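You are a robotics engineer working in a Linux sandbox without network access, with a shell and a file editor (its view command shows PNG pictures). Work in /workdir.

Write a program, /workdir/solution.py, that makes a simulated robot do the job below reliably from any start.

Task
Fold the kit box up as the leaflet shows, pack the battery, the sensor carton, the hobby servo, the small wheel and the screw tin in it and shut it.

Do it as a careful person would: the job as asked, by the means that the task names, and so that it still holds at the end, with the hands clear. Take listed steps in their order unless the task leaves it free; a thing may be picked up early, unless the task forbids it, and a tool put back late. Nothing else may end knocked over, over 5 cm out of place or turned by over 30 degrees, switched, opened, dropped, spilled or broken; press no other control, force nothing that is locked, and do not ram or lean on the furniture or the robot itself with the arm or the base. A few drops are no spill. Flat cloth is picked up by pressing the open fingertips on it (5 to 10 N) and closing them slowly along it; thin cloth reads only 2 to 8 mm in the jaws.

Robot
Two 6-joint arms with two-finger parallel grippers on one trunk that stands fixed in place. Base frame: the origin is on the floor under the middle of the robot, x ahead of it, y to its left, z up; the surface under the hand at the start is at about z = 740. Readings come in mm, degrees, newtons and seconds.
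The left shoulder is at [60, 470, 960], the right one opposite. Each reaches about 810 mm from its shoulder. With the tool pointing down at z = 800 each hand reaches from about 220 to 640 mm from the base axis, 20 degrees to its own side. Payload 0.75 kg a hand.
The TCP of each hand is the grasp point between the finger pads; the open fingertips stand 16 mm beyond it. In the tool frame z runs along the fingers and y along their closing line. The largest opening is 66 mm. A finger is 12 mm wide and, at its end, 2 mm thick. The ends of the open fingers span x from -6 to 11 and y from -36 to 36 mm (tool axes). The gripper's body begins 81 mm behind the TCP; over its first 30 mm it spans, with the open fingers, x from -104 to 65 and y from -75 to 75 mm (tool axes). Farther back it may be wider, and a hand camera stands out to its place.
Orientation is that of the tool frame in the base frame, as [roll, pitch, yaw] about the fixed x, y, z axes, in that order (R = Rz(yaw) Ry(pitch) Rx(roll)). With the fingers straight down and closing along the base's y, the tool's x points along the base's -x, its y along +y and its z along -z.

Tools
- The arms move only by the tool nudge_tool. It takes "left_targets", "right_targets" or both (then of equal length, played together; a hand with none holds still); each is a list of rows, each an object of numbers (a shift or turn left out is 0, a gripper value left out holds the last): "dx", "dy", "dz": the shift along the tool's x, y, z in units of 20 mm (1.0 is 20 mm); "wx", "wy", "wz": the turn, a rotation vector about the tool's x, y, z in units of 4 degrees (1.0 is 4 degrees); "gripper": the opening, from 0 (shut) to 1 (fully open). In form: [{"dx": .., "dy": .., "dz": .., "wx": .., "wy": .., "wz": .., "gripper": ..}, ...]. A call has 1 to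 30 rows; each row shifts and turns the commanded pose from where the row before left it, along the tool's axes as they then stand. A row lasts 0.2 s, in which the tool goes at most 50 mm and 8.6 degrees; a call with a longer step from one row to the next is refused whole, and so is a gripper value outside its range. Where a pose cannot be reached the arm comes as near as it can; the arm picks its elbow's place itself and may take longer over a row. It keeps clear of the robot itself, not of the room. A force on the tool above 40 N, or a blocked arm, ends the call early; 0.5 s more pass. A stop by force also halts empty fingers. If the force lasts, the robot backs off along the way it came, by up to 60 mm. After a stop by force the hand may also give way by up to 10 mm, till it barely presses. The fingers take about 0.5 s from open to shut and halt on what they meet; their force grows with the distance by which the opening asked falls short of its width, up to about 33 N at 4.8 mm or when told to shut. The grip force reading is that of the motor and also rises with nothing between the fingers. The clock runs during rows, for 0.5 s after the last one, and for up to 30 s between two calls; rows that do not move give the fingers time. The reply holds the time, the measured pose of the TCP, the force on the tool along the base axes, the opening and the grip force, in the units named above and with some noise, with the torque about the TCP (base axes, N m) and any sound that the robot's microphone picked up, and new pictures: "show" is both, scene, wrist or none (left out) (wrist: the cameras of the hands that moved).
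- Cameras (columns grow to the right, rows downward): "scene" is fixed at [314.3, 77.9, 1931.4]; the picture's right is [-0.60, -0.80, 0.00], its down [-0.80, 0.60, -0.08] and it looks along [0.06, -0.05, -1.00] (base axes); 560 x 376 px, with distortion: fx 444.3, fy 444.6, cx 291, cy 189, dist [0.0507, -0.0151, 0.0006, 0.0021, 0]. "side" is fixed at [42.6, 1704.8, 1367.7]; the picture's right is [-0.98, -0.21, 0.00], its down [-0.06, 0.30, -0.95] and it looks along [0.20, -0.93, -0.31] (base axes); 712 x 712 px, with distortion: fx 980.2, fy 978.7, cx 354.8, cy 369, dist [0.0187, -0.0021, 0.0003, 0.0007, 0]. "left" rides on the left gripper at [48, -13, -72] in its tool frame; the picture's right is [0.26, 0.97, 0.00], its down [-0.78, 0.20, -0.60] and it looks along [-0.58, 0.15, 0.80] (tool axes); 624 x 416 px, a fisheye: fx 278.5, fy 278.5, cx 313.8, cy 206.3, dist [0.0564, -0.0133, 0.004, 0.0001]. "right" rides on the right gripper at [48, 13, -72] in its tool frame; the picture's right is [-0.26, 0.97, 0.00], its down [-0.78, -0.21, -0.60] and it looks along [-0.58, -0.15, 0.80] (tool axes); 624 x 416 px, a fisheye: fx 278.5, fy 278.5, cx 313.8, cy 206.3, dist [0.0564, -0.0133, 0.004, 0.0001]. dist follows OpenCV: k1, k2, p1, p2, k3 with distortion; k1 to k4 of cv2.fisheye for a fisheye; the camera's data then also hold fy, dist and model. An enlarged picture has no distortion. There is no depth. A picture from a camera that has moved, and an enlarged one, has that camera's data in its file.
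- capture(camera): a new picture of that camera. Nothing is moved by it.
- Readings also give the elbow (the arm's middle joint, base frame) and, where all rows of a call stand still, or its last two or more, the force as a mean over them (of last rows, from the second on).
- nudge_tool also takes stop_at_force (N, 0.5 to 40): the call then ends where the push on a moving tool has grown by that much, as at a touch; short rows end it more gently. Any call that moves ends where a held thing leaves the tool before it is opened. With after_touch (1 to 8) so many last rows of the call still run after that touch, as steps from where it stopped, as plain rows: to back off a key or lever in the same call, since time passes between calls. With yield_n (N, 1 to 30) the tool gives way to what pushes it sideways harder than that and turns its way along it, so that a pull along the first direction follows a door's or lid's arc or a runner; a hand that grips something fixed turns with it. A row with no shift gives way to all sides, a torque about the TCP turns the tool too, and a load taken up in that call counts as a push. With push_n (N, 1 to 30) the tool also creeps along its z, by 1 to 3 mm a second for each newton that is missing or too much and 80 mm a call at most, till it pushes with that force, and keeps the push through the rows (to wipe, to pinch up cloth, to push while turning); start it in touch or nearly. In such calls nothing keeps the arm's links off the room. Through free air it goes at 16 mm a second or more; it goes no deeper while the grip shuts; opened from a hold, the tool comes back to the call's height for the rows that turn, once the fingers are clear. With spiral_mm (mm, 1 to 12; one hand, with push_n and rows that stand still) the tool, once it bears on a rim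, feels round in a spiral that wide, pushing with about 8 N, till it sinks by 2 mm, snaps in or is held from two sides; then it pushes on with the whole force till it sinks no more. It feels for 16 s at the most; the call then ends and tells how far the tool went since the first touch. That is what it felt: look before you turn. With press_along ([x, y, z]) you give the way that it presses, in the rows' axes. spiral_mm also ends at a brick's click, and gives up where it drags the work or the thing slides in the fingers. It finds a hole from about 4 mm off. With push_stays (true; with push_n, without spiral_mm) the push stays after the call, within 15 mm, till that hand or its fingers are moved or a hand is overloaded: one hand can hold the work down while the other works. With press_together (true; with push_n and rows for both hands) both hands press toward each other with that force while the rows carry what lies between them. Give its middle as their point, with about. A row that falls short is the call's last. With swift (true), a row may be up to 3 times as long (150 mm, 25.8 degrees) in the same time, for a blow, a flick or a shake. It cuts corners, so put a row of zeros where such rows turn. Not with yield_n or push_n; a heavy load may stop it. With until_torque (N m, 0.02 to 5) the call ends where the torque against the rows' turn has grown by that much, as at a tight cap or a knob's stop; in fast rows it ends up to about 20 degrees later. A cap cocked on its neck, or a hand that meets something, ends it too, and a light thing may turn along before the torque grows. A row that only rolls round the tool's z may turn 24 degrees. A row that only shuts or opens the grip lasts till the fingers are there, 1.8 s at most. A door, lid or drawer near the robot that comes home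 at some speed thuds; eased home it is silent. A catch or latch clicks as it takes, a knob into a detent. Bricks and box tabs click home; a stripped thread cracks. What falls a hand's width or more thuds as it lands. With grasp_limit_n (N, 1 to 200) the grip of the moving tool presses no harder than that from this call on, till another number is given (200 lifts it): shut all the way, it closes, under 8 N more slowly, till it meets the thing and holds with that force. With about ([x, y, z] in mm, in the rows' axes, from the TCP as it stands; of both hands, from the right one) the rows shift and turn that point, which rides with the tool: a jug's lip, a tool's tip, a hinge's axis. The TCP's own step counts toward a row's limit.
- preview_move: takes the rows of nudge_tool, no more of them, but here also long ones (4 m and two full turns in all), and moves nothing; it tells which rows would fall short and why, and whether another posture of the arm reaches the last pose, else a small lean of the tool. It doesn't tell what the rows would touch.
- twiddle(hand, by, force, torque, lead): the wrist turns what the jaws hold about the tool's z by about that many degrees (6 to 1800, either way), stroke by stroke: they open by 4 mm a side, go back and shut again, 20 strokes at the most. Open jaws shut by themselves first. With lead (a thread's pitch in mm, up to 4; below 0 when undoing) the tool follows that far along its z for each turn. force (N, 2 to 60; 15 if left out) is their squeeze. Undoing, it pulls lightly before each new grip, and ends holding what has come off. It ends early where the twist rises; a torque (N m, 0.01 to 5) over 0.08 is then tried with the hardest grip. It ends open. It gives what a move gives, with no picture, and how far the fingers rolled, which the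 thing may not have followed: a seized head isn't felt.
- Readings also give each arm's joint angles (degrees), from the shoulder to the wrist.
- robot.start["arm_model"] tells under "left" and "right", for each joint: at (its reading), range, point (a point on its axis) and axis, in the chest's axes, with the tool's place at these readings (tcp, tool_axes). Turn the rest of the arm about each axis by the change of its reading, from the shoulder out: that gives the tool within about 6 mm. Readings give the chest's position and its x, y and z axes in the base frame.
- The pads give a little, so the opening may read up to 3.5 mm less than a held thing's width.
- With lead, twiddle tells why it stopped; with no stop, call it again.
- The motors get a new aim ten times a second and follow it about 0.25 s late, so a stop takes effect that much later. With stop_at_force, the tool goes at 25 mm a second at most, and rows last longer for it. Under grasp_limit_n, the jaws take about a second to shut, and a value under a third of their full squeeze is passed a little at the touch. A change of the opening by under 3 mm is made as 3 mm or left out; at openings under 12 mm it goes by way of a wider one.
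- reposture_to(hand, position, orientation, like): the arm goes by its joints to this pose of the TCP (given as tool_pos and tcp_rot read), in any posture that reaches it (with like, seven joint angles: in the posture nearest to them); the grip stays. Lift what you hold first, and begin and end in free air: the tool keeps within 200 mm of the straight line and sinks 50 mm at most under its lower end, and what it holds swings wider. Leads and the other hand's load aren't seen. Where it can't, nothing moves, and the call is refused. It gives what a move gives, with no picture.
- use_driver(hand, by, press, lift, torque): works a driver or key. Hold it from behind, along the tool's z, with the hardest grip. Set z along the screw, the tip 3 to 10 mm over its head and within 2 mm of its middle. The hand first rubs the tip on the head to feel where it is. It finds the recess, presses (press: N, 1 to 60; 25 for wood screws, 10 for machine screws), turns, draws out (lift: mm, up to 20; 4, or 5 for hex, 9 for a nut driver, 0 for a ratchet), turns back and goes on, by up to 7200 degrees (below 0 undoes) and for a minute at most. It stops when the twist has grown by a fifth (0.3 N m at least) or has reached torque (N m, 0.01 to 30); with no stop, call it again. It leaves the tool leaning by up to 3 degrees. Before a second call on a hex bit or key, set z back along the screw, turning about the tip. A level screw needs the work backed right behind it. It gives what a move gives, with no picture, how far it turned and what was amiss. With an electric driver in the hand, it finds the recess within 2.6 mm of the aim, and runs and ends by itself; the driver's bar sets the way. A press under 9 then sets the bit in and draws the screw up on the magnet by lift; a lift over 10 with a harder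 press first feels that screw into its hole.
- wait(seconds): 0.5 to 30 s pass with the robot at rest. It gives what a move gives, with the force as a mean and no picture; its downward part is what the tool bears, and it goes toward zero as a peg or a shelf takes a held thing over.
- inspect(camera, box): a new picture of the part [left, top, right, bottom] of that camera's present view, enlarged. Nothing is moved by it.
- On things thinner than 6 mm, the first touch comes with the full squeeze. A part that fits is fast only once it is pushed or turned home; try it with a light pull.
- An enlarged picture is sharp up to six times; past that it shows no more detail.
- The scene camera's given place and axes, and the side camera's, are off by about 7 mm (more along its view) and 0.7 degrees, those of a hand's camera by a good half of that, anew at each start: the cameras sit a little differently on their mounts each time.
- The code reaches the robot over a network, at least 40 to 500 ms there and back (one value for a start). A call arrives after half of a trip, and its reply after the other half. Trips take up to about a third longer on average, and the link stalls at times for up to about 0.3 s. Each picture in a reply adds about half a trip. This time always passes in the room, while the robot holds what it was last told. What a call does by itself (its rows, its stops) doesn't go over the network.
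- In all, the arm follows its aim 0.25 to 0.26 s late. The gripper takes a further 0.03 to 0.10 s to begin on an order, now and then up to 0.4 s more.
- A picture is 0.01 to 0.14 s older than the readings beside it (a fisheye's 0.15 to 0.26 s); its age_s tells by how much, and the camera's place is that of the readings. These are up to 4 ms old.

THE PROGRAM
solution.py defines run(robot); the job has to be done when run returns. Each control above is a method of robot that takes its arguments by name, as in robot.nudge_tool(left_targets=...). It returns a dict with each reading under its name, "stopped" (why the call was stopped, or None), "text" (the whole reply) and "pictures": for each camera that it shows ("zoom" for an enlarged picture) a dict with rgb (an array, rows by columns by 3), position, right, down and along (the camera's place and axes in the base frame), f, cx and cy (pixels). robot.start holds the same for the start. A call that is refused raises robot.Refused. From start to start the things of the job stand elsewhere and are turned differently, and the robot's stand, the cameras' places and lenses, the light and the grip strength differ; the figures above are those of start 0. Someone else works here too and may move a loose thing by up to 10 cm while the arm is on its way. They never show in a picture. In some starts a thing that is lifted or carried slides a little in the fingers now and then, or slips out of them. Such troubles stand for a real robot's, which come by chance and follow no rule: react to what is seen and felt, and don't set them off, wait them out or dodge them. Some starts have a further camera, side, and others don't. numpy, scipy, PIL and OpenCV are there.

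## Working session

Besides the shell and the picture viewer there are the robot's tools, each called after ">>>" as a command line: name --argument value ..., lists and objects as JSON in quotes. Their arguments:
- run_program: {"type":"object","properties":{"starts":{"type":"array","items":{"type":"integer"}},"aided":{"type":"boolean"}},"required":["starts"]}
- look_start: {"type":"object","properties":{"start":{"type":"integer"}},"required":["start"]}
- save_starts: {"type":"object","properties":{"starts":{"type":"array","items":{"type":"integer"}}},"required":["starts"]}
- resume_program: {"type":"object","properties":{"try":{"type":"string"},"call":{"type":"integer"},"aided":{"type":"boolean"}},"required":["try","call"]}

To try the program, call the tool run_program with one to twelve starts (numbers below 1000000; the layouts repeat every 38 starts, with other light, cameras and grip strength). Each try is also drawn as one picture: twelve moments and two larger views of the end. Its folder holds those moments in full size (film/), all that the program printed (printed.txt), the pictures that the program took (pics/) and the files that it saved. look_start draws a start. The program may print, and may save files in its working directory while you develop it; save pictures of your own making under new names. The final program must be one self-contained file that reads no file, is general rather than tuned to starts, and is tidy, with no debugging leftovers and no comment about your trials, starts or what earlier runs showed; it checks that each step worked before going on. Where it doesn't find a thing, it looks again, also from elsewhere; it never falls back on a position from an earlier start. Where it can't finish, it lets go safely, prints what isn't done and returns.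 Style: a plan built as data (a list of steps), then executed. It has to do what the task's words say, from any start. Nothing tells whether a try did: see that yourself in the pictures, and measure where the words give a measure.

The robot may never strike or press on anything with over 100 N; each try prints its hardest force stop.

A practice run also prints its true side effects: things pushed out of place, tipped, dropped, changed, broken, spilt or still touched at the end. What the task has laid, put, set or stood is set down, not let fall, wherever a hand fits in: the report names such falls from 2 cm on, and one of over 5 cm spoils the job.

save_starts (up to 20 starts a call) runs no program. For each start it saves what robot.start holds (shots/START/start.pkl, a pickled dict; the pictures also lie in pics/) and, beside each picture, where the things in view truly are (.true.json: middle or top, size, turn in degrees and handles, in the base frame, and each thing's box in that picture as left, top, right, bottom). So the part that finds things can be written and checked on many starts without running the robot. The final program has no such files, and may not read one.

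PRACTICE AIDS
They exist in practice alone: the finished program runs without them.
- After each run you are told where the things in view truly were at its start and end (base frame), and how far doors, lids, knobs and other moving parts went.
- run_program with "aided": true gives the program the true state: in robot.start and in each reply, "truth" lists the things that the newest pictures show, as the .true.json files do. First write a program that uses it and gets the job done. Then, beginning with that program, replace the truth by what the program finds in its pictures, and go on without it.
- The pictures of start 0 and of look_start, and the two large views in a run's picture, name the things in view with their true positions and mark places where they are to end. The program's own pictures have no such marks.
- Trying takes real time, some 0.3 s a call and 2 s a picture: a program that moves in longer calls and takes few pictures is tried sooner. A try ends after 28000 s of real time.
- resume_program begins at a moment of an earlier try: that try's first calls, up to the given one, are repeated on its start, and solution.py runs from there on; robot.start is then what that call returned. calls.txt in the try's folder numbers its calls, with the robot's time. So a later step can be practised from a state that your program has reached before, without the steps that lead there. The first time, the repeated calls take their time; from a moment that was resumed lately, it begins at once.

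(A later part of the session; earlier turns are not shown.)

```bash
cd /workdir; cat src/a_geom.py src/b_arm.py
```

```text
import numpy as np
import cv2
from scipy.optimize import least_squares
from scipy.spatial.transform import Rotation

TABLE = 740.0
X, Y, Z = np.eye(3)


class Failed(Exception):
    """A step did not work and could not be put right."""


def vec(*a):
    return np.array(a, float)


def unit(v):
    v = np.asarray(v, float)
    return v / (np.linalg.norm(v, axis=-1, keepdims=True) + 1e-12)


def rot(w):
    """Rotation matrix of a rotation vector in degrees."""
    return cv2.Rodrigues(np.radians(np.asarray(w, float)))[0]


def rotvec(R):
    return Rotation.from_matrix(R).as_rotvec(degrees=True)


def nearest_rotation(A):
    u, _, v = np.linalg.svd(np.asarray(A, float))
    return u @ v


def sind(a):
    return np.sin(np.radians(a))


def cosd(a):
    return np.cos(np.radians(a))


def wrap(a, period=360.0):
    return (a + period / 2) % period - period / 2


def aim(fingers, camera):
    """Tool axes with the fingers along one direction and the camera on the side of another."""
    z = unit(fingers)
    x = unit(camera - np.dot(camera, z) * z)
    return np.column_stack([x, np.cross(z, x), z])


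# ---------------------------------------------------------------- the arms

JOINTS = [0, 1, 3, 4, 5, 6]
TIP = vec(3.3, 0, 16.5)                        # middle of the shut fingertips, tool axes
OPENING = 66.0
LINK_KG = vec(.8, .35, .4, .12, .65)
SAG = vec(0, .155, .125, .5, .3, 0)            # degrees that a joint gives per N m of weight
BAND = vec(.08, .08, .25, .14, .2, .14)        # degrees that a joint trails its aim ...
BAND_LOAD = vec(0, .09, .055, 0, 0, 0)         # ... and more per N m that it bears
GIVE = vec(.35, .16, .2, .7, .9, 3.)           # degrees per N m of push


class Way:
    """A point of a path: fingertip place, tool axes, opening (mm) and push (N)."""

    def __init__(self, p, R, grip=None, push=(0, 0, 0), step=None, dwell=0):
        self.p, self.R, self.grip, self.push = np.array(p, float), R, grip, np.array(push, float)
        self.step, self.dwell = step, dwell


class Arm:
    """Kinematics of one arm, as the motors read it and as calibrated against the blank."""

    def __init__(self, name, start):
        self.name = name
        self.side = 1 if name == 'left' else -1
        model = start['arm_model'][name]
        chest, axes = np.array(start['chest position']), np.array(start['chest axes']).T
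        self.home = np.array(model['at'])[JOINTS]
        self.limits = np.array(model['range'])[JOINTS]
        self.points = np.array(model['point'])[JOINTS] @ axes.T + chest
        self.axes = unit(np.array(model['axis'])[JOINTS] @ axes.T)
        self.tool = axes @ nearest_rotation(np.array(model['tool_axes']).T)
        self.tip0 = axes @ model['tcp'] + chest + self.tool @ TIP
        self.offset, self.droop, self.shift = np.zeros(6), np.zeros(6), np.zeros(3)
        self.mount, self.nudge = np.zeros(6), np.zeros(3)
        self.read(start)
        self.aimed = self.q + self.lead(self.q, np.zeros(6))
        self.trend = np.zeros(6)
        self.push = np.zeros(3)
        self.grip = self.width
        self.goal = self.pose()

    def chain(self, q):
        """Fingertip, tool axes, and a point and the direction of each joint's axis."""
        R, t, P, A = np.eye(3), np.zeros(3), np.empty((6, 3)), np.empty((6, 3))
        for i in range(6):
            P[i], A[i] = R @ self.points[i] + t, R @ self.axes[i]
            D = rot(A[i] * (q[i] - self.home[i]))
            R, t = D @ R, D @ (t - P[i]) + P[i]
        return R @ self.tip0 + t, R @ self.tool, P, A

    def weight(self, q):
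        """Torque of the arm's own weight on each joint, N m."""
        p, R, P, A = self.chain(q)
        mids = np.vstack([(P[1:5] + P[2:6]) / 2, p + R @ vec(-18, 0, -116)])
        borne = np.triu(np.ones((6, 5)), -1) * LINK_KG * 9.81e-3
        arm = (borne[:, :, None] * (mids[None] - P[:, None])).sum(1)
        return A[:, 1] * arm[:, 0] - A[:, 0] * arm[:, 1]

    def fk(self, q, true=True):
        if not true:
            return self.chain(q)[:2]
        p, R = self.chain(q + self.offset + self.droop * self.weight(q))[:2]
        return p + self.shift + self.nudge, R

    def ik(self, p, R, q, true=True):
        """Joint angles for a pose, found from q on; None if it is out of reach."""
        q = np.array(q, float)
        for _ in range(25):
            p0, R0 = self.fk(q, true)
            miss = np.r_[p - p0, np.radians(rotvec(R @ R0.T)) * 200]
            if np.abs(miss).max() < .03:
                return q
            tip, _, P, A = self.chain(q)
            J = np.r_[np.cross(A, tip - P).T, A.T * 200]
            step = np.degrees(J.T @ np.linalg.solve(J @ J.T + np.eye(6), miss))
            q += step * min(1, 25 / np.abs(step).max())
        return None

    def lead(self, q, trend, push=np.zeros(3)):
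        """How far the aim must lie beyond q to make up for weight, friction and a push."""
        load = self.weight(q)
        tip, _, P, A = self.chain(q)
        torque = np.cross(A, tip - P) @ push / 1000
        return -SAG * load + (BAND + BAND_LOAD * np.abs(load + torque)) * trend + GIVE * torque

    def read(self, reply):
        R = Rotation.from_euler('xyz', reply[self.name + '_tcp_rot'], degrees=True).as_matrix()
        self.reading = np.array(reply[self.name + '_tool_pos'], float), R
        q = np.array(reply[self.name + '_joint angles'])[JOINTS]
        fine = self.ik(self.reading[0] + R @ TIP, R, q, true=False)
        self.q = fine if fine is not None and np.abs(fine - q).max() < 1.5 else q
        self.width = reply[self.name + '_gripper_width']
        self.force = np.array(reply.get(self.name + '_mean force', reply[self.name + '_force']), float)

    def pose(self):
        return self.fk(self.q)

    def tip(self):
        return self.pose()[0]

    def stations(self, ways, step):
        """Cuts a path into rows: joint angles, opening and push for each."""
        (p0, R0), q, grip, push = self.pose(), self.q, self.grip, self.push
        out = []
        for way in ways:
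            turn = rotvec(way.R @ R0.T)
            stride = way.step or step
            n = int(np.ceil(max(np.linalg.norm(way.p - p0) / stride,
                                np.linalg.norm(turn) / min(6.5, stride * .6), 1e-3)))
            grip = grip if way.grip is None else way.grip
            for t in np.arange(1, n + 1) / n:
                nxt = self.ik(p0 + t * (way.p - p0), rot(turn * t) @ R0, q)
                if nxt is None or not self.allowed(nxt) or np.abs(nxt - q).max() > 30:
                    raise Failed('the %s arm cannot reach %s' % (self.name, np.round(way.p)))
                q = nxt
                out.append((q, grip, push + t * (way.push - push)))
            out += [out[-1]] * way.dwell
            p0, R0, push = way.p, way.R, way.push
        return out

    def allowed(self, q):
        return bool(np.all(q > self.limits[:, 0] + 3) and np.all(q < self.limits[:, 1] - 3))

    def row_to(self, aimed, grip):
        """The row that takes the commanded pose to these joint angles, or as far as a row goes."""
        (p0, R0), (p1, R1) = self.fk(self.aimed, False), self.fk(aimed, False)
        shift, turn = R0.T @ (p1 - R1 @ TIP - p0 + R0 @ TIP), rotvec(R0.T @ R1)
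        over = max(np.linalg.norm(shift) / 49, np.linalg.norm(turn) / 8.4)
        if over > 1:
            return self.row_to(self.aimed + (aimed - self.aimed) * .95 / over, grip)
        self.aimed, self.grip = aimed, grip
        values = np.r_[shift / 20, turn / 4, np.clip(grip / OPENING, 0, 1)]
        return dict(zip(('dx', 'dy', 'dz', 'wx', 'wy', 'wz', 'gripper'), map(float, values)))


class Hands:
    """Moves the two arms along paths of their true fingertips."""

    def __init__(self, robot):
        self.robot = robot
        self.left, self.right = Arm('left', robot.start), Arm('right', robot.start)
        self.arms = self.left, self.right
        self.reply = robot.start

    def call(self, tool, **args):
        reply = getattr(self.robot, tool)(**args)
        if 'left_tool_pos' in reply:
            self.reply = reply
            for arm in self.arms:
                arm.read(reply)
        return reply

    def play(self, tracks, **options):
        """Plays lists of stations. True if all rows ran."""
        n = max(map(len, tracks.values()))
        last = {arm: arm.q for arm in tracks}
        for first in range(0, n, 30):
            rows = {}
            for arm, track in tracks.items():
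                rows[arm.name + '_targets'] = mine = []
                for i in range(first, min(n, first + 30)):
                    q, grip, arm.push = track[min(i, len(track) - 1)]
                    arm.trend = np.clip(arm.trend + (q - last[arm]) / .1, -1, 1)
                    mine.append(arm.row_to(q + arm.lead(q, arm.trend, arm.push), grip))
                    last[arm] = q
            extra = {k: v for k, v in options.items() if k != 'show' or first + 30 >= n}
            reply = self.call('nudge_tool', **rows, **extra)
            if reply['stopped'] or any('out of reach' in key for key in reply):
                for arm in tracks:
                    arm.trend, arm.push = np.zeros(6), np.zeros(3)
                    arm.aimed = arm.q + arm.lead(arm.q, arm.trend)
                return False
        return True

    def move(self, paths, step=30, **options):
        """paths: for each arm a Way or a list of them; step: mm a row."""
        paths = {arm: ways if isinstance(ways, list) else [ways] for arm, ways in paths.items()}
        tracks = {arm: arm.stations(ways, step) for arm, ways in paths.items()}
        for arm, ways in paths.items():
            arm.goal = ways[-1].p, ways[-1].R
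        return self.play(tracks, **options)

    def settle(self, *arms, within=1.0):
        """Takes out what is left between free hands and their goals."""
        for _ in range(3):
            rows = {}
            for arm in arms:
                miss = arm.ik(*arm.goal, arm.q)
                if miss is None or np.linalg.norm(arm.goal[0] - arm.tip()) < within:
                    continue
                want, miss = miss, miss - arm.q
                far = np.abs(miss) > .06
                same = np.sign(miss) == np.sign(arm.trend)
                arm.trend = np.where(far, np.sign(miss), arm.trend)
                aimed = np.where(same, arm.aimed + miss, want + arm.lead(want, arm.trend))
                rows[arm.name + '_targets'] = [arm.row_to(np.where(far, aimed, arm.aimed), arm.grip), {'dx': 0.}]
            if not rows:
                return
            self.call('nudge_tool', **rows)

    def swing(self, arm, p, R, like):
        """Goes by the joints to a pose in the posture near 'like'; the commanded pose is then exactly known."""
        q = arm.ik(p, R, like)
        if q is None or not arm.allowed(q):
            raise Failed('the %s arm cannot reach %s' % (arm.name, np.round(p)))
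        arm.trend, arm.push = np.sign(q - arm.q), np.zeros(3)
        aimed = q + arm.lead(q, arm.trend)
        tip, axes = arm.fk(aimed, False)
        self.call('reposture_to', hand=arm.name, position=list(map(float, tip - axes @ TIP)),
                  orientation=list(map(float, Rotation.from_matrix(axes).as_euler('xyz', degrees=True))),
                  like=list(map(float, np.insert(aimed, 2, 0))))
        arm.aimed, arm.goal = aimed, (np.array(p, float), R)
```

```bash
cd /workdir; cat src/c_cam.py src/d_box.py
```

```text
# ---------------------------------------------------------------- pictures

class View:
    """One picture with its lens and its place; p and R may be replaced by better values."""

    def __init__(self, pic):
        self.p = np.array(pic['position'], float)
        self.R = nearest_rotation(np.column_stack([pic['right'], pic['down'], pic['along']]))
        self.f, self.c = vec(pic['f'], pic.get('fy', pic['f'])), vec(pic['cx'], pic['cy'])
        self.model, self.k = pic.get('model'), pic.get('dist')
        self.rgb = cv2.GaussianBlur(pic['rgb'].astype(np.float32), (0, 0), .7)
        self.size = vec(*pic['rgb'].shape[1::-1])
        red, blue = self.rgb[..., 0], self.rgb[..., 2]
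        self.red, self.blueness = red.copy(), (blue - red) / (blue + red + 20)
        self.arm = None

    def lens(self, Q):
        """Pixels of points given in the camera's axes."""
        k = self.k
        if self.model == 'fisheye':
            r = np.hypot(Q[..., 0], Q[..., 1]) + 1e-9
            t = np.arctan2(r, Q[..., 2])
            m = Q[..., :2] * (t * np.polyval([k[3], k[2], k[1], k[0], 1], t * t) / r)[..., None]
        else:
            m = Q[..., :2] / np.maximum(Q[..., 2:], 1e-6)
            if self.model:
                x, y = m[..., 0], m[..., 1]
                r2 = np.minimum(x * x + y * y, 2)
                g = np.polyval([k[4], k[1], k[0], 1], r2)
                m = np.stack([x * g + 2 * k[2] * x * y + k[3] * (r2 + 2 * x * x),
                              y * g + 2 * k[3] * x * y + k[2] * (r2 + 2 * y * y)], -1)
        return m * self.f + self.c

    def project(self, P):
        return self.lens((P - self.p) @ self.R)

    def rays(self, uv):
        uv = np.array(uv, float).reshape(-1, 2)
        m = (uv - self.c) / self.f
        if self.model == 'fisheye':
            d, k = np.linalg.norm(m, axis=1) + 1e-9, self.k
            t = d
            for _ in range(8):
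                t = d / np.polyval([k[3], k[2], k[1], k[0], 1], t * t)
            return np.c_[m * (np.sin(t) / d)[:, None], np.cos(t)] @ self.R.T
        Q = np.c_[m, np.ones(len(m))]
        for _ in range(6):
            Q[:, :2] += (uv - self.lens(Q)) / self.f
        return unit(Q) @ self.R.T

    def on_level(self, uv, z):
        d = self.rays(uv)
        return self.p + d * ((z - self.p[2]) / np.minimum(d[:, 2], -1e-3))[:, None]

    def inside(self, uv, rim=3):
        return np.all((uv > rim) & (uv < self.size - 1 - rim), axis=-1)

    def sample(self, image, uv):
        flat = uv.reshape(len(uv), -1, 2).astype(np.float32)
        out = cv2.remap(image, flat[..., 0], flat[..., 1], cv2.INTER_LINEAR, borderValue=0)
        return out.reshape(uv.shape[:-1] + image.shape[2:])

    def ride_on(self, arm):
        """Notes the arm's state and the camera's given place in the tool's axes."""
        tcp, R = arm.reading
        self.arm, self.q, self.width = arm, arm.q.copy(), arm.width
        self.seat = R.T @ (self.p - tcp) - TIP, R.T @ self.R
        self.place()
        return self

    def in_tool(self, mount):
        D = rot(mount[3:])
        return D @ self.seat[0] + mount[:3], D @ self.seat[1]

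    def place(self):
        (p, R), (cp, cR) = self.arm.fk(self.q), self.in_tool(self.arm.mount)
        self.p, self.R = p + R @ cp, R @ cR

    def across(self, P, along, outward):
        """Pixels of edge points and the picture's direction across the edge, pointing outward."""
        u = self.project(P)
        t = self.project(P + along * .5) - u
        n = unit(np.c_[t[:, 1], -t[:, 0]])
        return u, n * np.sign(((self.project(P + outward * .5) - u) * n).sum(1))[:, None]


def card_edges(view, u, n, reach):
    """Looks across each edge point for the step from white card to blue table."""
    s = np.arange(-reach - 4, reach + 4.1, .5)
    uv = u[:, None] + s[None, :, None] * n[:, None]
    red, blue = view.sample(view.red, uv), view.sample(view.blueness, uv)
    i, k = np.arange(8, len(s) - 8), np.arange(len(u))
    before, step, after = (red[:, i - 2 + d] - red[:, i + 2 + d] for d in (-1, 0, 1))
    good = ((np.maximum(blue[:, i + 5], blue[:, i + 8]) > blue[:, i - 6] + .1) & (red[:, i - 6] > 50)
            & (step > .12 * red[:, i - 6]) & (step >= before) & (step >= after))
    score = np.where(good, np.log(np.maximum(step, 1)) - np.abs(s[i]) / reach, -9)
    j = score.argmax(1)
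    a, b, c = before[k, j], step[k, j], after[k, j]
    off = s[i[j]] + .25 * (c - a) / np.maximum(2 * b - a - c, 1e-3)
    return (score[k, j] > -9) & view.inside(u), u + off[:, None] * n


def finger_lines(width):
    """Points, directions and inner points of the fingers' silhouette near their tips (from TIP)."""
    P, T, inner = [], [], []
    for s in (1, -1):
        near, far, back = (vec(x, s * (width / 2 + e), 16.88) for x, e in ((8.2, .12), (-1.54, .12), (8.2, 2.55)))
        for a, b, parts in ((near, far, np.linspace(.2, .8, 5)),
                            (far, far + 40 * vec(-.35, s * .09, -1), np.linspace(.08, 1, 10)),
                            (back, back + 30 * vec(.21, s * .42, -1), np.linspace(.1, 1, 10))):
            for t in parts:
                P.append(a + t * (b - a))
                T.append(unit(b - a))
                inner.append(vec(0, s * (width / 2 + 3), 0))
    return np.array(P) - TIP, np.array(T), np.array(inner) - TIP


def fit_mount(views):
    """How a hand's camera sits on its mount, from the outline of the open fingers."""
    def pixels(view, mount, P):
        p, R = view.in_tool(mount)
        return view.lens((P - p) @ R)

    mount = np.zeros(6)
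    for reach in (25, 25, 15, 8, 4, 3):
        found = []
        for view in views:
            P, T, inner = finger_lines(view.width)
            u = pixels(view, mount, P)
            t = pixels(view, mount, P + T) - u
            n = unit(np.c_[t[:, 1], -t[:, 0]])
            n *= np.sign(((u - pixels(view, mount, inner)) * n).sum(1))[:, None]
            s = np.arange(-reach - 3, reach + 3.1, .5)
            light = view.sample(view.rgb, u[:, None] + s[None, :, None] * n[:, None]).max(2)
            i, k, root = np.arange(6, len(s) - 6), np.arange(len(u)), np.sqrt(light)
            step = np.where(light[:, i - 5] < 90, root[:, i + 2] - root[:, i - 2], 0)
            j = step.argmax(1)
            slope = np.stack([light[k, i[j] + d + 1] - light[k, i[j] + d - 1] for d in range(-4, 5)], 1).clip(0)
            off = s[i[j]] + .5 * (slope @ np.arange(-4, 5)) / (slope.sum(1) + 1e-6)
            good = step[k, j] > 1.5
            found.append((view, P[good], (u + off[:, None] * n)[good], n[good]))

        def misses(m):
            edge = [((pixels(v, m, P) - u) * n).sum(1) / max(.4, reach / 6) for v, P, u, n in found]
            return np.r_[np.concatenate(edge) / np.sqrt(len(views)), m[:3] / 6, m[3:] / .4]

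        mount = least_squares(misses, mount, loss='soft_l1', f_scale=.5).x
    return mount


# ---------------------------------------------------------------- the kit box
# Box axes: origin on the table under the floor's middle, y toward the lid, z up.

CARD = 2.8
SIDE, END, EAR, WALL = 91.6, 96.6, 93.2, 53.0
ROLL, LID_END, WING = 156.3, 332.4, 87.0


def mirrored(half):
    return np.array(list(half) + [(-x, y) for x, y in half[::-1]], float)


def make_panels():
    """name: (parent, point on the crease, direction away from it, outline when flat)."""
    panels = {
        'floor': (None, None, None, mirrored([(SIDE, -END), (SIDE, END)])),
        'front': ('floor', (0, -END), (0, -1), mirrored([(92.3, -END - WALL), (92.3, -101.7), (90.8, -END)])),
        'top': ('front', (0, -END - WALL), (0, -1), mirrored([(87.9, -ROLL), (88.3, -END - WALL)])),
        'inner': ('top', (0, -ROLL), (0, -1), mirrored(
            [(33, -206.4), (35.7, -209.4), (65.7, -209.4), (68.5, -206.4), (84.9, -206.4), (87.9, -ROLL)])),
        'back': ('floor', (0, END), (0, 1), mirrored([(90.8, END), (90.8, END + WALL)])),
        'lid': ('back', (0, END + WALL), (0, 1), mirrored([(WING, END + WALL), (WING, LID_END)])),
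        'flap': ('lid', (0, LID_END), (0, 1), mirrored([(81.6, LID_END), (69.7, 375.8)]))}
    ear = np.array([(94.5, EAR), (141.6, EAR), (141.6, 132), (131.5, 152.4), (94.5, 152.4)])
    wall = np.array([(SIDE, -EAR), (143.3, -EAR), (143.3, EAR), (SIDE, EAR)])
    wing = np.array([(WING, 155.8), (95, 157.6), (103, 162.8), (113, 173.4), (122.3, 187.5), (131, 204.8),
                     (131.4, 307.4), (WING, 325)])
    for s in (1, -1):
        panels['side', s] = 'floor', (s * SIDE, 0), (s, 0), (wall * (s, 1))[::s]
        panels['front ear', s] = ('side', s), (0, -EAR), (0, -1), (ear * (s, -1))[::-s]
        panels['back ear', s] = ('side', s), (0, EAR), (0, 1), (ear * (s, 1))[::s]
        panels['wing', s] = 'lid', (s * WING, 0), (s, 0), (wing * (s, 1))[::s]
    return panels


PANELS = make_panels()
SLOTS = [np.array([(x - 18.5, -92), (x - 18.5, -87.2), (x + 18.5, -87.2), (x + 18.5, -92)]) for x in (50.1, -50.1)]


def in_outline(outline, xy):
    """Which of the points lie inside a polygon."""
    a, b = outline[:, None], np.roll(outline, -1, 0)[:, None]
    spans = (a[..., 1] > xy[:, 1]) != (b[..., 1] > xy[:, 1])
    at = a[..., 0] + (xy[:, 1] - a[..., 1]) * (b[..., 0] - a[..., 0]) / (b[..., 1] - a[..., 1] + 1e-9)
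    return (spans & (xy[:, 0] < at)).sum(0) % 2 == 1


def edge_points(outline, step=5.0):
    """Points along an outline with their outward directions."""
    P, N = [], []
    for a, b in zip(outline, np.roll(outline, -1, 0)):
        length = np.linalg.norm(b - a)
        if length > 9:
            t = (b - a) / length
            for s in np.linspace(3, length - 3, max(1, int(length / step))):
                P.append(a + s * t)
                N.append((t[1], -t[0]))
    return np.array(P), np.array(N)


def blank_rim():
    """Points on the upper rim of the flat blank where the table shows beside it."""
    P, N = map(np.vstack, zip(*[edge_points(o) for o in [p[3] for p in PANELS.values()] + SLOTS]))
    free = ~np.any([in_outline(p[3], P + 4 * N) for p in PANELS.values()], 0)
    free |= np.any([in_outline(o, P + N) for o in SLOTS], 0)
    return np.c_[P, np.full(len(P), CARD)][free], np.c_[N, np.zeros(len(N))][free]


RIM, RIM_OUT = blank_rim()


class Box:
    """Where the box lies and how far each crease is folded."""

    def __init__(self, x, y, yaw):
        self.at = vec(x, y, yaw)
        self.fold = {name: 0.0 for name in PANELS}

    @property
    def R(self):
        return rot(Z * self.at[2])

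    @property
    def origin(self):
        return vec(self.at[0], self.at[1], TABLE)

    def point(self, *p):
        return np.asarray(p[0] if len(p) == 1 else p, float) @ self.R.T + self.origin

    def local(self, P):
        return (P - self.origin) @ self.R

    def frames(self, fold=None):
        """For each panel the turn and shift from its flat place to its folded one, in box axes."""
        fold, out = {**self.fold, **(fold or {})}, {}
        for name, (parent, crease, away, _) in PANELS.items():
            if parent is None:
                out[name] = np.eye(3), np.zeros(3)
                continue
            R, t = out[parent]
            D, pivot = rot(vec(away[1], -away[0], 0) * fold[name]), vec(*crease, CARD / 2)
            out[name] = R @ D, R @ (pivot - D @ pivot) + t
        return out


def find_blank(view, cell=4.0):
    """The flat blank in a picture from above, by matching its shape with what is not table."""
    xs, ys = np.arange(-150, 1000, cell), np.arange(-700, 700, cell)
    grid = np.stack(np.broadcast_arrays(xs[:, None], ys[None], TABLE + CARD), -1)
    uv = view.project(grid)
    rgb, blue = view.sample(view.rgb, uv), view.sample(view.blueness, uv)
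    on_top = (grid[..., 0] > 230) & (grid[..., 0] < 700) & (np.abs(grid[..., 1]) < 550) & (rgb.max(2) > 25)
    split = np.mean(np.percentile(blue[on_top], [12, 75]))
    table = (blue > split) & (rgb[..., 2] > rgb[..., 1])
    near = cv2.blur(rgb[..., 2] * table, (61, 61)) / (cv2.blur(table.astype(np.float32), (61, 61)) + 1e-3)
    white = ~table & (rgb.min(2) > .6 * rgb.max(2)) & (rgb.max(2) > near)
    shown = (white.astype(np.float32) - table).astype(np.float32)
    half, best = int(330 / cell), (-np.inf,)
    for yaw in np.arange(0, 360, 2.):
        R, shape = rot(Z * yaw)[:2, :2], np.zeros((2 * half + 1,) * 2, np.uint8)
        for panel in PANELS.values():
            corners = ((panel[3] - (0, 83)) @ R.T / cell + half)[:, ::-1]
            cv2.fillPoly(shape, [np.round(corners * 16).astype(np.int32)], 1, shift=4)
        ring = cv2.dilate(shape, np.ones((9, 9), np.uint8)) - shape
        core = cv2.erode(shape, np.ones((9, 9), np.uint8))
        pattern = shape - .8 * core - ring.astype(np.float32)
        score = cv2.matchTemplate(shown, pattern.astype(np.float32), cv2.TM_CCORR) / np.abs(pattern).sum()
        i, j = np.unravel_index(score.argmax(), score.shape)
        if score[i, j] > best[0]:
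            best = score[i, j], vec(xs[i + half], ys[j + half]) - R @ (0, 83), yaw
    return Box(*best[1], best[2]), best[0]


class Sight:
    """A camera's place in box axes as found from edge points, and how sure it is."""

    def __init__(self, view, box, P, u, n):
        self.view, self.count = view, len(P)
        self.p, self.R = box.local(view.p), box.R.T @ view.R

        def edge(x):
            return ((view.lens((P - self.p - x[:3]) @ (rot(x[3:]) @ self.R)) - u) * n).sum(1)

        J = np.column_stack([edge(e * .01) - edge(e * 0) for e in np.eye(6)]) / .01
        doubt = np.linalg.inv(J.T @ J + 1e-3 * np.eye(6)) + np.diag([.7 ** 2] * 3 + [.2 ** 2] * 3)
        self.weights = np.linalg.cholesky(np.linalg.inv(doubt)).T

    def miss(self, box):
        self.view.place()
        return np.r_[box.local(self.view.p) - self.p, rotvec(box.R.T @ self.view.R @ self.R.T)]


def fit_view(view, box, reaches, spread):
    """Moves a view until the flat blank's rim lies on the picture's; returns the edge points found."""
    P, N = box.point(RIM), RIM_OUT @ box.R.T
    p0, R0, x = view.p, view.R, np.zeros(6)
    pivot = p0 if view.arm is None else view.arm.fk(view.q)[0]

    def put(x):
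        view.p, view.R = pivot + rot(x[3:]) @ (p0 - pivot) + x[:3], rot(x[3:]) @ R0

    def misses(x):
        put(x)
        edge = ((view.project(P[good]) - u[good]) * n[good]).sum(1)
        return np.r_[edge / max(.4, reach / 5), x[:3] / spread[0], x[3:] / spread[1]]

    for reach in reaches:
        guess, n = view.across(P, np.cross(N, Z), N)
        good, u = card_edges(view, guess, n, reach)
        x = least_squares(misses, x, loss='cauchy', x_scale=[1, 1, 1, .3, .3, .3]).x
        put(x)
    good &= np.abs(((view.project(P) - u) * n).sum(1)) < .8
    return Sight(view, box, RIM[good], u[good], n[good])


def calibrate(box, sights):
    """Fits the arms' joint offsets and the blank's place to what the hands' cameras saw of it."""
    arms = list({sight.view.arm: None for sight in sights})
    at0, mounts = box.at.copy(), [arm.mount.copy() for arm in arms]
    spread = np.r_[[1.2, 1.2, 1.2, 2.5, 2.5, 2.5], [.1, .25, .5, .5], [1.5] * 3, [.7] * 3, [.3] * 3]

    def misses(x):
        box.at = at0 + x[:3]
        for arm, mount, y in zip(arms, mounts, x[3:].reshape(-1, 19)):
            arm.offset, arm.droop, arm.shift, arm.mount = y[:6], np.r_[0, y[6:10], 0], y[10:13], mount + y[13:]
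        return np.concatenate([x / np.r_[30, 30, 2, np.tile(spread, len(arms))]]
                              + [sight.weights @ sight.miss(box) for sight in sights])

    fit = least_squares(misses, np.zeros(3 + 19 * len(arms)), loss='soft_l1', f_scale=2, max_nfev=15)
    return np.sqrt(np.mean(misses(fit.x)[len(fit.x):] ** 2))
```

```bash
cd /workdir; cat dev/harness.py dev/job0.py dev/e4.py dev/e5.py dev/build.sh dev/mont.py dev/util.py
```

```text
# ================================================================ dev harness (not in the final program)
import json, pickle, time, os, traceback
np.set_printoptions(precision=1, suppress=True, linewidth=200)
_out = open('out.txt', 'w')
def say(*a): print(*a, file=_out, flush=True)
class Spy:
    def __init__(s, robot, n=0):
        s._r = robot; s.start = robot.start; s.Refused = robot.Refused; s.n = n; s.truth = {}; s.fresh = set(); s.log = open('log.jsonl', 'w'); s.note(robot.start); s.last = robot.start; s.tag = ''
    def note(s, r):
        if r.get('truth'):
            s.fresh = {t['name'] for t in r['truth']}
            s.truth.update({t['name']: t for t in r['truth']})
    def __getattr__(s, name):
        def f(**k):
            s.n += 1
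            try: r = getattr(s._r, name)(**k)
            except s.Refused as e:
                say(s.n, 'REFUSED', name, e); raise
            s.note(r)
            if 'clock' in r: s.last = r
            d = {a: b for a, b in r.items() if a not in ('pictures', 'text')}
            d['n'] = s.n; d['call'] = name; d['tag'] = s.tag; d['pics'] = list(r.get('pictures') or [])
            s.log.write(json.dumps(d, default=str) + '\n'); s.log.flush()
            odd = {a: b for a, b in d.items() if not a.startswith(('left_', 'right_', 'chest', 'clock', 'truth', 'n', 'call', 'tag', 'pics', 'stops so far')) and 'joints allow' not in a and b and name not in ('inspect', 'capture')}
            if odd: say(s.n, '!!', odd)
            return r
        return f
    def folds(s):
        return ' '.join('%s=%.0f' % (n[8:].replace('right ', 'R').replace('left ', 'L').replace(' ', '_'), s.truth[n]['now']) for n in sorted(s.fresh) if 'now' in s.truth[n] and abs(s.truth[n]['now']) > .5)
    def box(s):
        t = s.truth['kit box']; return 'box %s %s%s' % (t['centre'], t['yaw'], ' tilt %s' % t['tilt'] if t.get('tilt') else '')
def save(job, name):
    spy = job.hands.robot; job.hands.robot = None; reply, job.hands.reply = job.hands.reply, None
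    pickle.dump((spy.n, spy.truth, {k: pack(v) for k, v in job.__dict__.items()}), open('ck_%s.pkl' % name, 'wb'))
    job.hands.robot = spy; job.hands.reply = reply; say(spy.n, 'CHECKPOINT', name)
def pack(o):
    if type(o).__name__ == 'Arm': return ('@arm', o.name)
    if type(o).__name__ == 'Hands': return ('@hands', {a.name: dict(a.__dict__) for a in o.arms})
    if type(o).__name__ in ('Box', 'View'): return ('@' + type(o).__name__, {k: pack(v) for k, v in o.__dict__.items()})
    if isinstance(o, dict): return {k: pack(v) for k, v in o.items()}
    if isinstance(o, (list, tuple)): return type(o)(pack(v) for v in o)
    return o
def load(robot, path, cls):
    n, truth, d = pickle.load(open('/workdir/runs/' + path, 'rb'))
    spy = Spy(robot, n); spy.truth = {**truth, **spy.truth}
    hands = Hands.__new__(Hands); hands.robot = spy; hands.reply = robot.start
    for name, a in d['hands'][1].items():
        arm = Arm.__new__(Arm); arm.__dict__.update(a); setattr(hands, name, arm)
    hands.arms = hands.left, hands.right
    def un(o):
        if isinstance(o, tuple) and o and isinstance(o[0], str) and o[0].startswith('@'):
            if o[0] == '@arm': return getattr(hands, o[1])
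            if o[0] == '@hands': return hands
            c = globals()[o[0][1:]]; x = c.__new__(c); x.__dict__.update({k: un(v) for k, v in o[1].items()}); return x
        if isinstance(o, dict): return {k: un(v) for k, v in o.items()}
        if isinstance(o, (list, tuple)): return type(o)(un(v) for v in o)
        return o
    job = cls.__new__(cls); job.__dict__.update({k: un(v) for k, v in d.items()})
    return job
_shots = [0]
def peek(job, tag, at=(0, 0, 25), half=170, cams=('side',)):
    from PIL import Image
    spy = job.hands.robot
    for cam in cams:
        v = job.fixed[cam]; P = job.box.point(at); u = v.project(P); k = half * v.f[0] / np.linalg.norm(P - v.p); W, H = v.size
        r = spy.inspect(camera=cam, box=[int(max(0, u[0] - k)), int(max(0, u[1] - k * H / W)), int(min(W, u[0] + k)), int(min(H, u[1] + k * H / W))])
        im = r['pictures']['zoom']['rgb']
        Image.fromarray((255 * (im / 255.) ** .7).astype('u1')).save('p%03d_%s_%s.jpg' % (spy.n, tag, cam), quality=90)
        say(spy.n, tag, cam, spy.folds(), spy.box())
def state(job, tag=''):
    b = job.box
    say(job.hands.robot.n, tag, 't=%.0f' % job.hands.reply['clock'], ' | '.join('%s tip %s F %s w %.1f' % (a.name[0], b.local(a.tip()), a.force @ b.R, a.width) for a in job.hands.arms))
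class Job:
    def __init__(s, robot):
        s.hands = Hands(robot)
        s.fixed = {c: View(p) for c, p in robot.start['pictures'].items() if c in ('scene', 'side')}
    def shots(s, *arms):
        return [View(s.hands.call('capture', camera=a.name)['pictures'][a.name]).ride_on(a) for a in arms]
    def setup(s):
        H = s.hands
        s.box, score = find_blank(s.fixed['scene']); box = s.box
        for a in H.arms:
            H.swing(a, vec(330, a.side * 250, 960), aim(-Z, -X), a.q)
        mid = box.point(0, 83, 0); seen = []; views = {a: [] for a in H.arms}
        for k, (x, y, z, yaw, tx, ty) in enumerate([(-10, 130, 190, -20, 0, 0), (30, 150, 110, -80, -10, 0), (-40, 190, 70, -80, 0, -15), (-60, 170, 90, -20, 15, -10), (20, 170, 70, 40, -15, 5), (-20, 150, 90, 80, 0, 5)]):
            H.move({a: Way(mid + vec(x, a.side * y, z), aim(vec(sind(tx), a.side * sind(ty), -1), rot(Z * a.side * yaw) @ -X), 66, dwell=1) for a in H.arms}, step=40, show='wrist')
            for a in H.arms:
                v = View(H.reply['pictures'][a.name]).ride_on(a); views[a].append(v)
                if k == 0: a.mount = fit_mount([v]); v.place()
                best = None; p0, R0 = v.p, v.R
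                for d in ([(0, 0), (25, 0), (-25, 0), (0, 25), (0, -25)] if k == 0 else [(0, 0)]):
                    v.p, v.R = p0 + vec(*d, 0), R0
                    e = fit_view(v, box, (30, 20, 12, 6, 3, 2), (15, 4))
                    if best is None or e.count > best.count: best = e
                say(k, a.name, best.count, 'miss', best.miss(box)); seen.append(best)
            if k in (0, 5):
                if k == 5:
                    for a in H.arms: a.mount = fit_mount(views[a])
                say('cal', calibrate(box, seen), box.at)
        for e in seen: say('   res', e.view.arm.name, e.miss(box))
        for a in H.arms: say(a.name, a.offset, a.droop * 10, a.shift, a.mount)
class Job:
    def __init__(s, robot):
        s.hands = Hands(robot)
        s.fixed = {c: View(p) for c, p in robot.start['pictures'].items() if c in ('scene', 'side')}
    def shots(s, *arms):
        return [View(s.hands.call('capture', camera=a.name)['pictures'][a.name]).ride_on(a) for a in arms]
    def setup(s):
        H = s.hands
        s.box, score = find_blank(s.fixed['scene']); box = s.box
        for a in H.arms:
            H.swing(a, vec(330, a.side * 250, 960), aim(-Z, -X), a.q)
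        mid = box.point(0, 83, 0); seen = []; views = {a: [] for a in H.arms}
        for k, (x, y, z, yaw, tx, ty) in enumerate([(-10, 130, 190, -20, 0, 0), (30, 150, 110, -80, -10, 0), (-40, 190, 70, -80, 0, -15), (-60, 170, 90, -20, 15, -10), (20, 170, 70, 40, -15, 5), (-20, 150, 90, 80, 0, 5)]):
            H.move({a: Way(mid + vec(x, a.side * y, z), aim(vec(sind(tx), a.side * sind(ty), -1), rot(Z * a.side * yaw) @ -X), 66, dwell=1) for a in H.arms}, step=40, show='wrist')
            for a in H.arms:
                v = View(H.reply['pictures'][a.name]).ride_on(a); views[a].append(v)
                if k == 0: a.mount = fit_mount([v]); v.place()
                best = None; p0, R0 = v.p, v.R
                for d in ([(0, 0), (25, 0), (-25, 0), (0, 25), (0, -25)] if k == 0 else [(0, 0)]):
                    v.p, v.R = p0 + vec(*d, 0), R0
                    e = fit_view(v, box, (30, 20, 12, 6, 3, 2), (15, 4))
                    if best is None or len(e[0]) > len(best[0][0]): best = e, v.p, v.R
                e, v.p, v.R = best
                say(k, a.name, len(e[0]), 'moved', v.p - p0, rotvec(v.R @ R0.T))
                seen.append((v, *e))
            if k in (0, 5):
                keep = [(v.p, v.R) for v, *_ in seen]
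                if k == 5:
                    for a in H.arms: a.mount = fit_mount(views[a])
                t = time.time(); say('cal', calibrate(box, seen), box.at, time.time() - t)
                for (v, *_), (p, R) in zip(seen, keep):
                    if k == 5: say('   res', v.arm.name, v.p - p + (v.R - R) @ R.T @ (v.arm.fk(v.q)[0] - p), rotvec(v.R @ R.T))
                    v.p, v.R = p, R
        for a in H.arms: say(a.name, a.offset, a.droop * 10, a.shift, a.mount)
def run(robot):
    job = Job(Spy(robot)); job.setup(); save(job, 'cal')
    H, box = job.hands, job.box; L, Rr = H.arms; B = box.R; P = box.point
    Rh = B @ aim(vec(0, -.35, -1), vec(0, -1, 0))
    Rl = B @ aim(vec(-.12, 0, -1), vec(0, -1, 0))
    def outer(x, y, z, w=66): return P(x, y, z) - (w / 2) * Rl[:, 1] * np.sign(Rl[:, 1] @ B[:, 0])
    H.move({Rr: Way(P(-20, 125, 30), Rh, 0), L: Way(outer(158, -60, 30), Rl, 66)}, show='wrist'); H.settle(L, Rr); state(job, 'hover')
    H.move({Rr: Way(P(-20, 125, 3), Rh, push=(0, 0, -10), dwell=2), L: Way(outer(158, -60, 0), Rl, push=(0, 0, -2), dwell=2)}, step=8); state(job, 'down')
    say('outer finger at', box.local(L.tip()) - box.local(outer(0, 0, 0)))
    peek(job, 'down', (110, -60, 30), 110)
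    H.move({L: Way(outer(143, -60, 0), Rl, push=B @ vec(-4, 0, -1), dwell=1)}, step=4); state(job, 'edge'); peek(job, 'edge', (110, -60, 30), 110)
    H.move({L: [Way(outer(SIDE + 51.7 * cosd(a), -60, 51.7 * sind(a) - a / 5), Rl, push=B @ vec(-4 + a / 10, 0, 0)) for a in (5, 10, 20, 30)]}, step=3); state(job, 'up30'); peek(job, 'up30', (110, -60, 30), 110)
    for x in (115, 93, 83, 73, 60):
        H.move({L: Way(outer(x, -60, 30), Rl, dwell=2)}, step=8); state(job, 'x%d' % x); peek(job, 'x%d' % x, (110, -60, 30), 110)
        H.move({L: Way(outer(min(146, x + 52), -60, 30), Rl, dwell=2)}, step=10); peek(job, 'rel%d' % x, (110, -60, 30), 110)
    H.call('wait', seconds=20); peek(job, 'later', (110, -60, 30), 110)
def run(robot):
    job = Job(Spy(robot)); job.setup(); save(job, 'cal')
    H, box = job.hands, job.box; L, Rr = H.arms; B = box.R; P = box.point
    D = aim(-Z, -X); data = []
    def rec(tag):
        state(job, tag)
        for a in H.arms: data.append((tag, a.name, a.q.copy(), a.aimed.copy(), a.force.copy(), np.array(H.reply[a.name + '_ft_torque']), a.chain(a.q), a.weight(a.q), a.tip()))
    def shift(d):
        rows = {}
        for a in H.arms:
            p, R = a.fk(a.aimed, False); rows[a.name + '_targets'] = [a.row_to(a.ik(p + d, R, a.aimed, False), 0), {'dx': 0.}, {'dx': 0.}]
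        H.call('nudge_tool', **rows)
    H.move({Rr: Way(P(0, 260, 25), D, 0), L: Way(P(0, -40, 25), D, 0, dwell=4)}); rec('hover'); H.settle(L, Rr); rec('settled')
    H.move({Rr: Way(P(0, 260, 8), D, 0), L: Way(P(0, -40, 8), D, 0, dwell=2)}, step=5); rec('low')
    for i in range(9): shift(-Z * 1.5); rec('dn')
    for d in (X, X, -X, -X, -X, -X, X, X, Y, Y, -Y, -Y, -Y, -Y, Y, Y): shift(d * 3); rec('lat')
    for i in range(14): shift(Z * 1.5); rec('up')
    pickle.dump(data, open('data.pkl', 'wb'))
#!/bin/bash
# usage: build.sh extra-files...
cd /workdir; cat src/[a-d]_*.py dev/harness.py "$@" > solution.py; python3 -m py_compile solution.py
import sys,glob,os
from PIL import Image, ImageDraw
def mont(files,out,cols=3,w=560,labels=None):
    ims=[f if not isinstance(f,str) else Image.open(f).convert('RGB') for f in files]
    ims=[i.resize((w,int(i.height*w/i.width)),Image.LANCZOS) for i in ims]
    h=max(i.height for i in ims); rows=(len(ims)+cols-1)//cols
    W=Image.new('RGB',(w*cols,h*rows))
    d=ImageDraw.Draw(W)
    for j,i in enumerate(ims):
        W.paste(i,(w*(j%cols),h*(j//cols)))
        t=labels[j] if labels else (os.path.basename(files[j]) if isinstance(files[j],str) else str(j))
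        d.text((w*(j%cols)+3,h*(j//cols)+2),t,fill=(255,255,0))
    W.save(out)
if __name__=='__main__':
    cols=int(sys.argv[1]); w=int(sys.argv[2]); mont(sys.argv[3:],'/workdir/tmp/a.png',cols,w)
import json,numpy as np,cv2,glob,pickle,os
from PIL import Image
np.set_printoptions(precision=1,suppress=True,linewidth=200)
def load(f):
    f=f.replace('.png','')
    p=json.load(open(f+'.json'))
    p={k:(np.array(v,float) if isinstance(v,list) else v) for k,v in p.items()}
    p['rgb']=np.array(Image.open(f+'.png').convert('RGB')); return p
def truth(i):
    T={}
    for f in glob.glob(f'/workdir/shots/{i}/pics/*.true.json'):
        for t in json.load(open(f))['things']: T[t['name']]=t
    return T
def last(): return sorted(glob.glob('/workdir/runs/*'),key=lambda s:int(os.path.basename(s).split('_')[0]))[-1]
```

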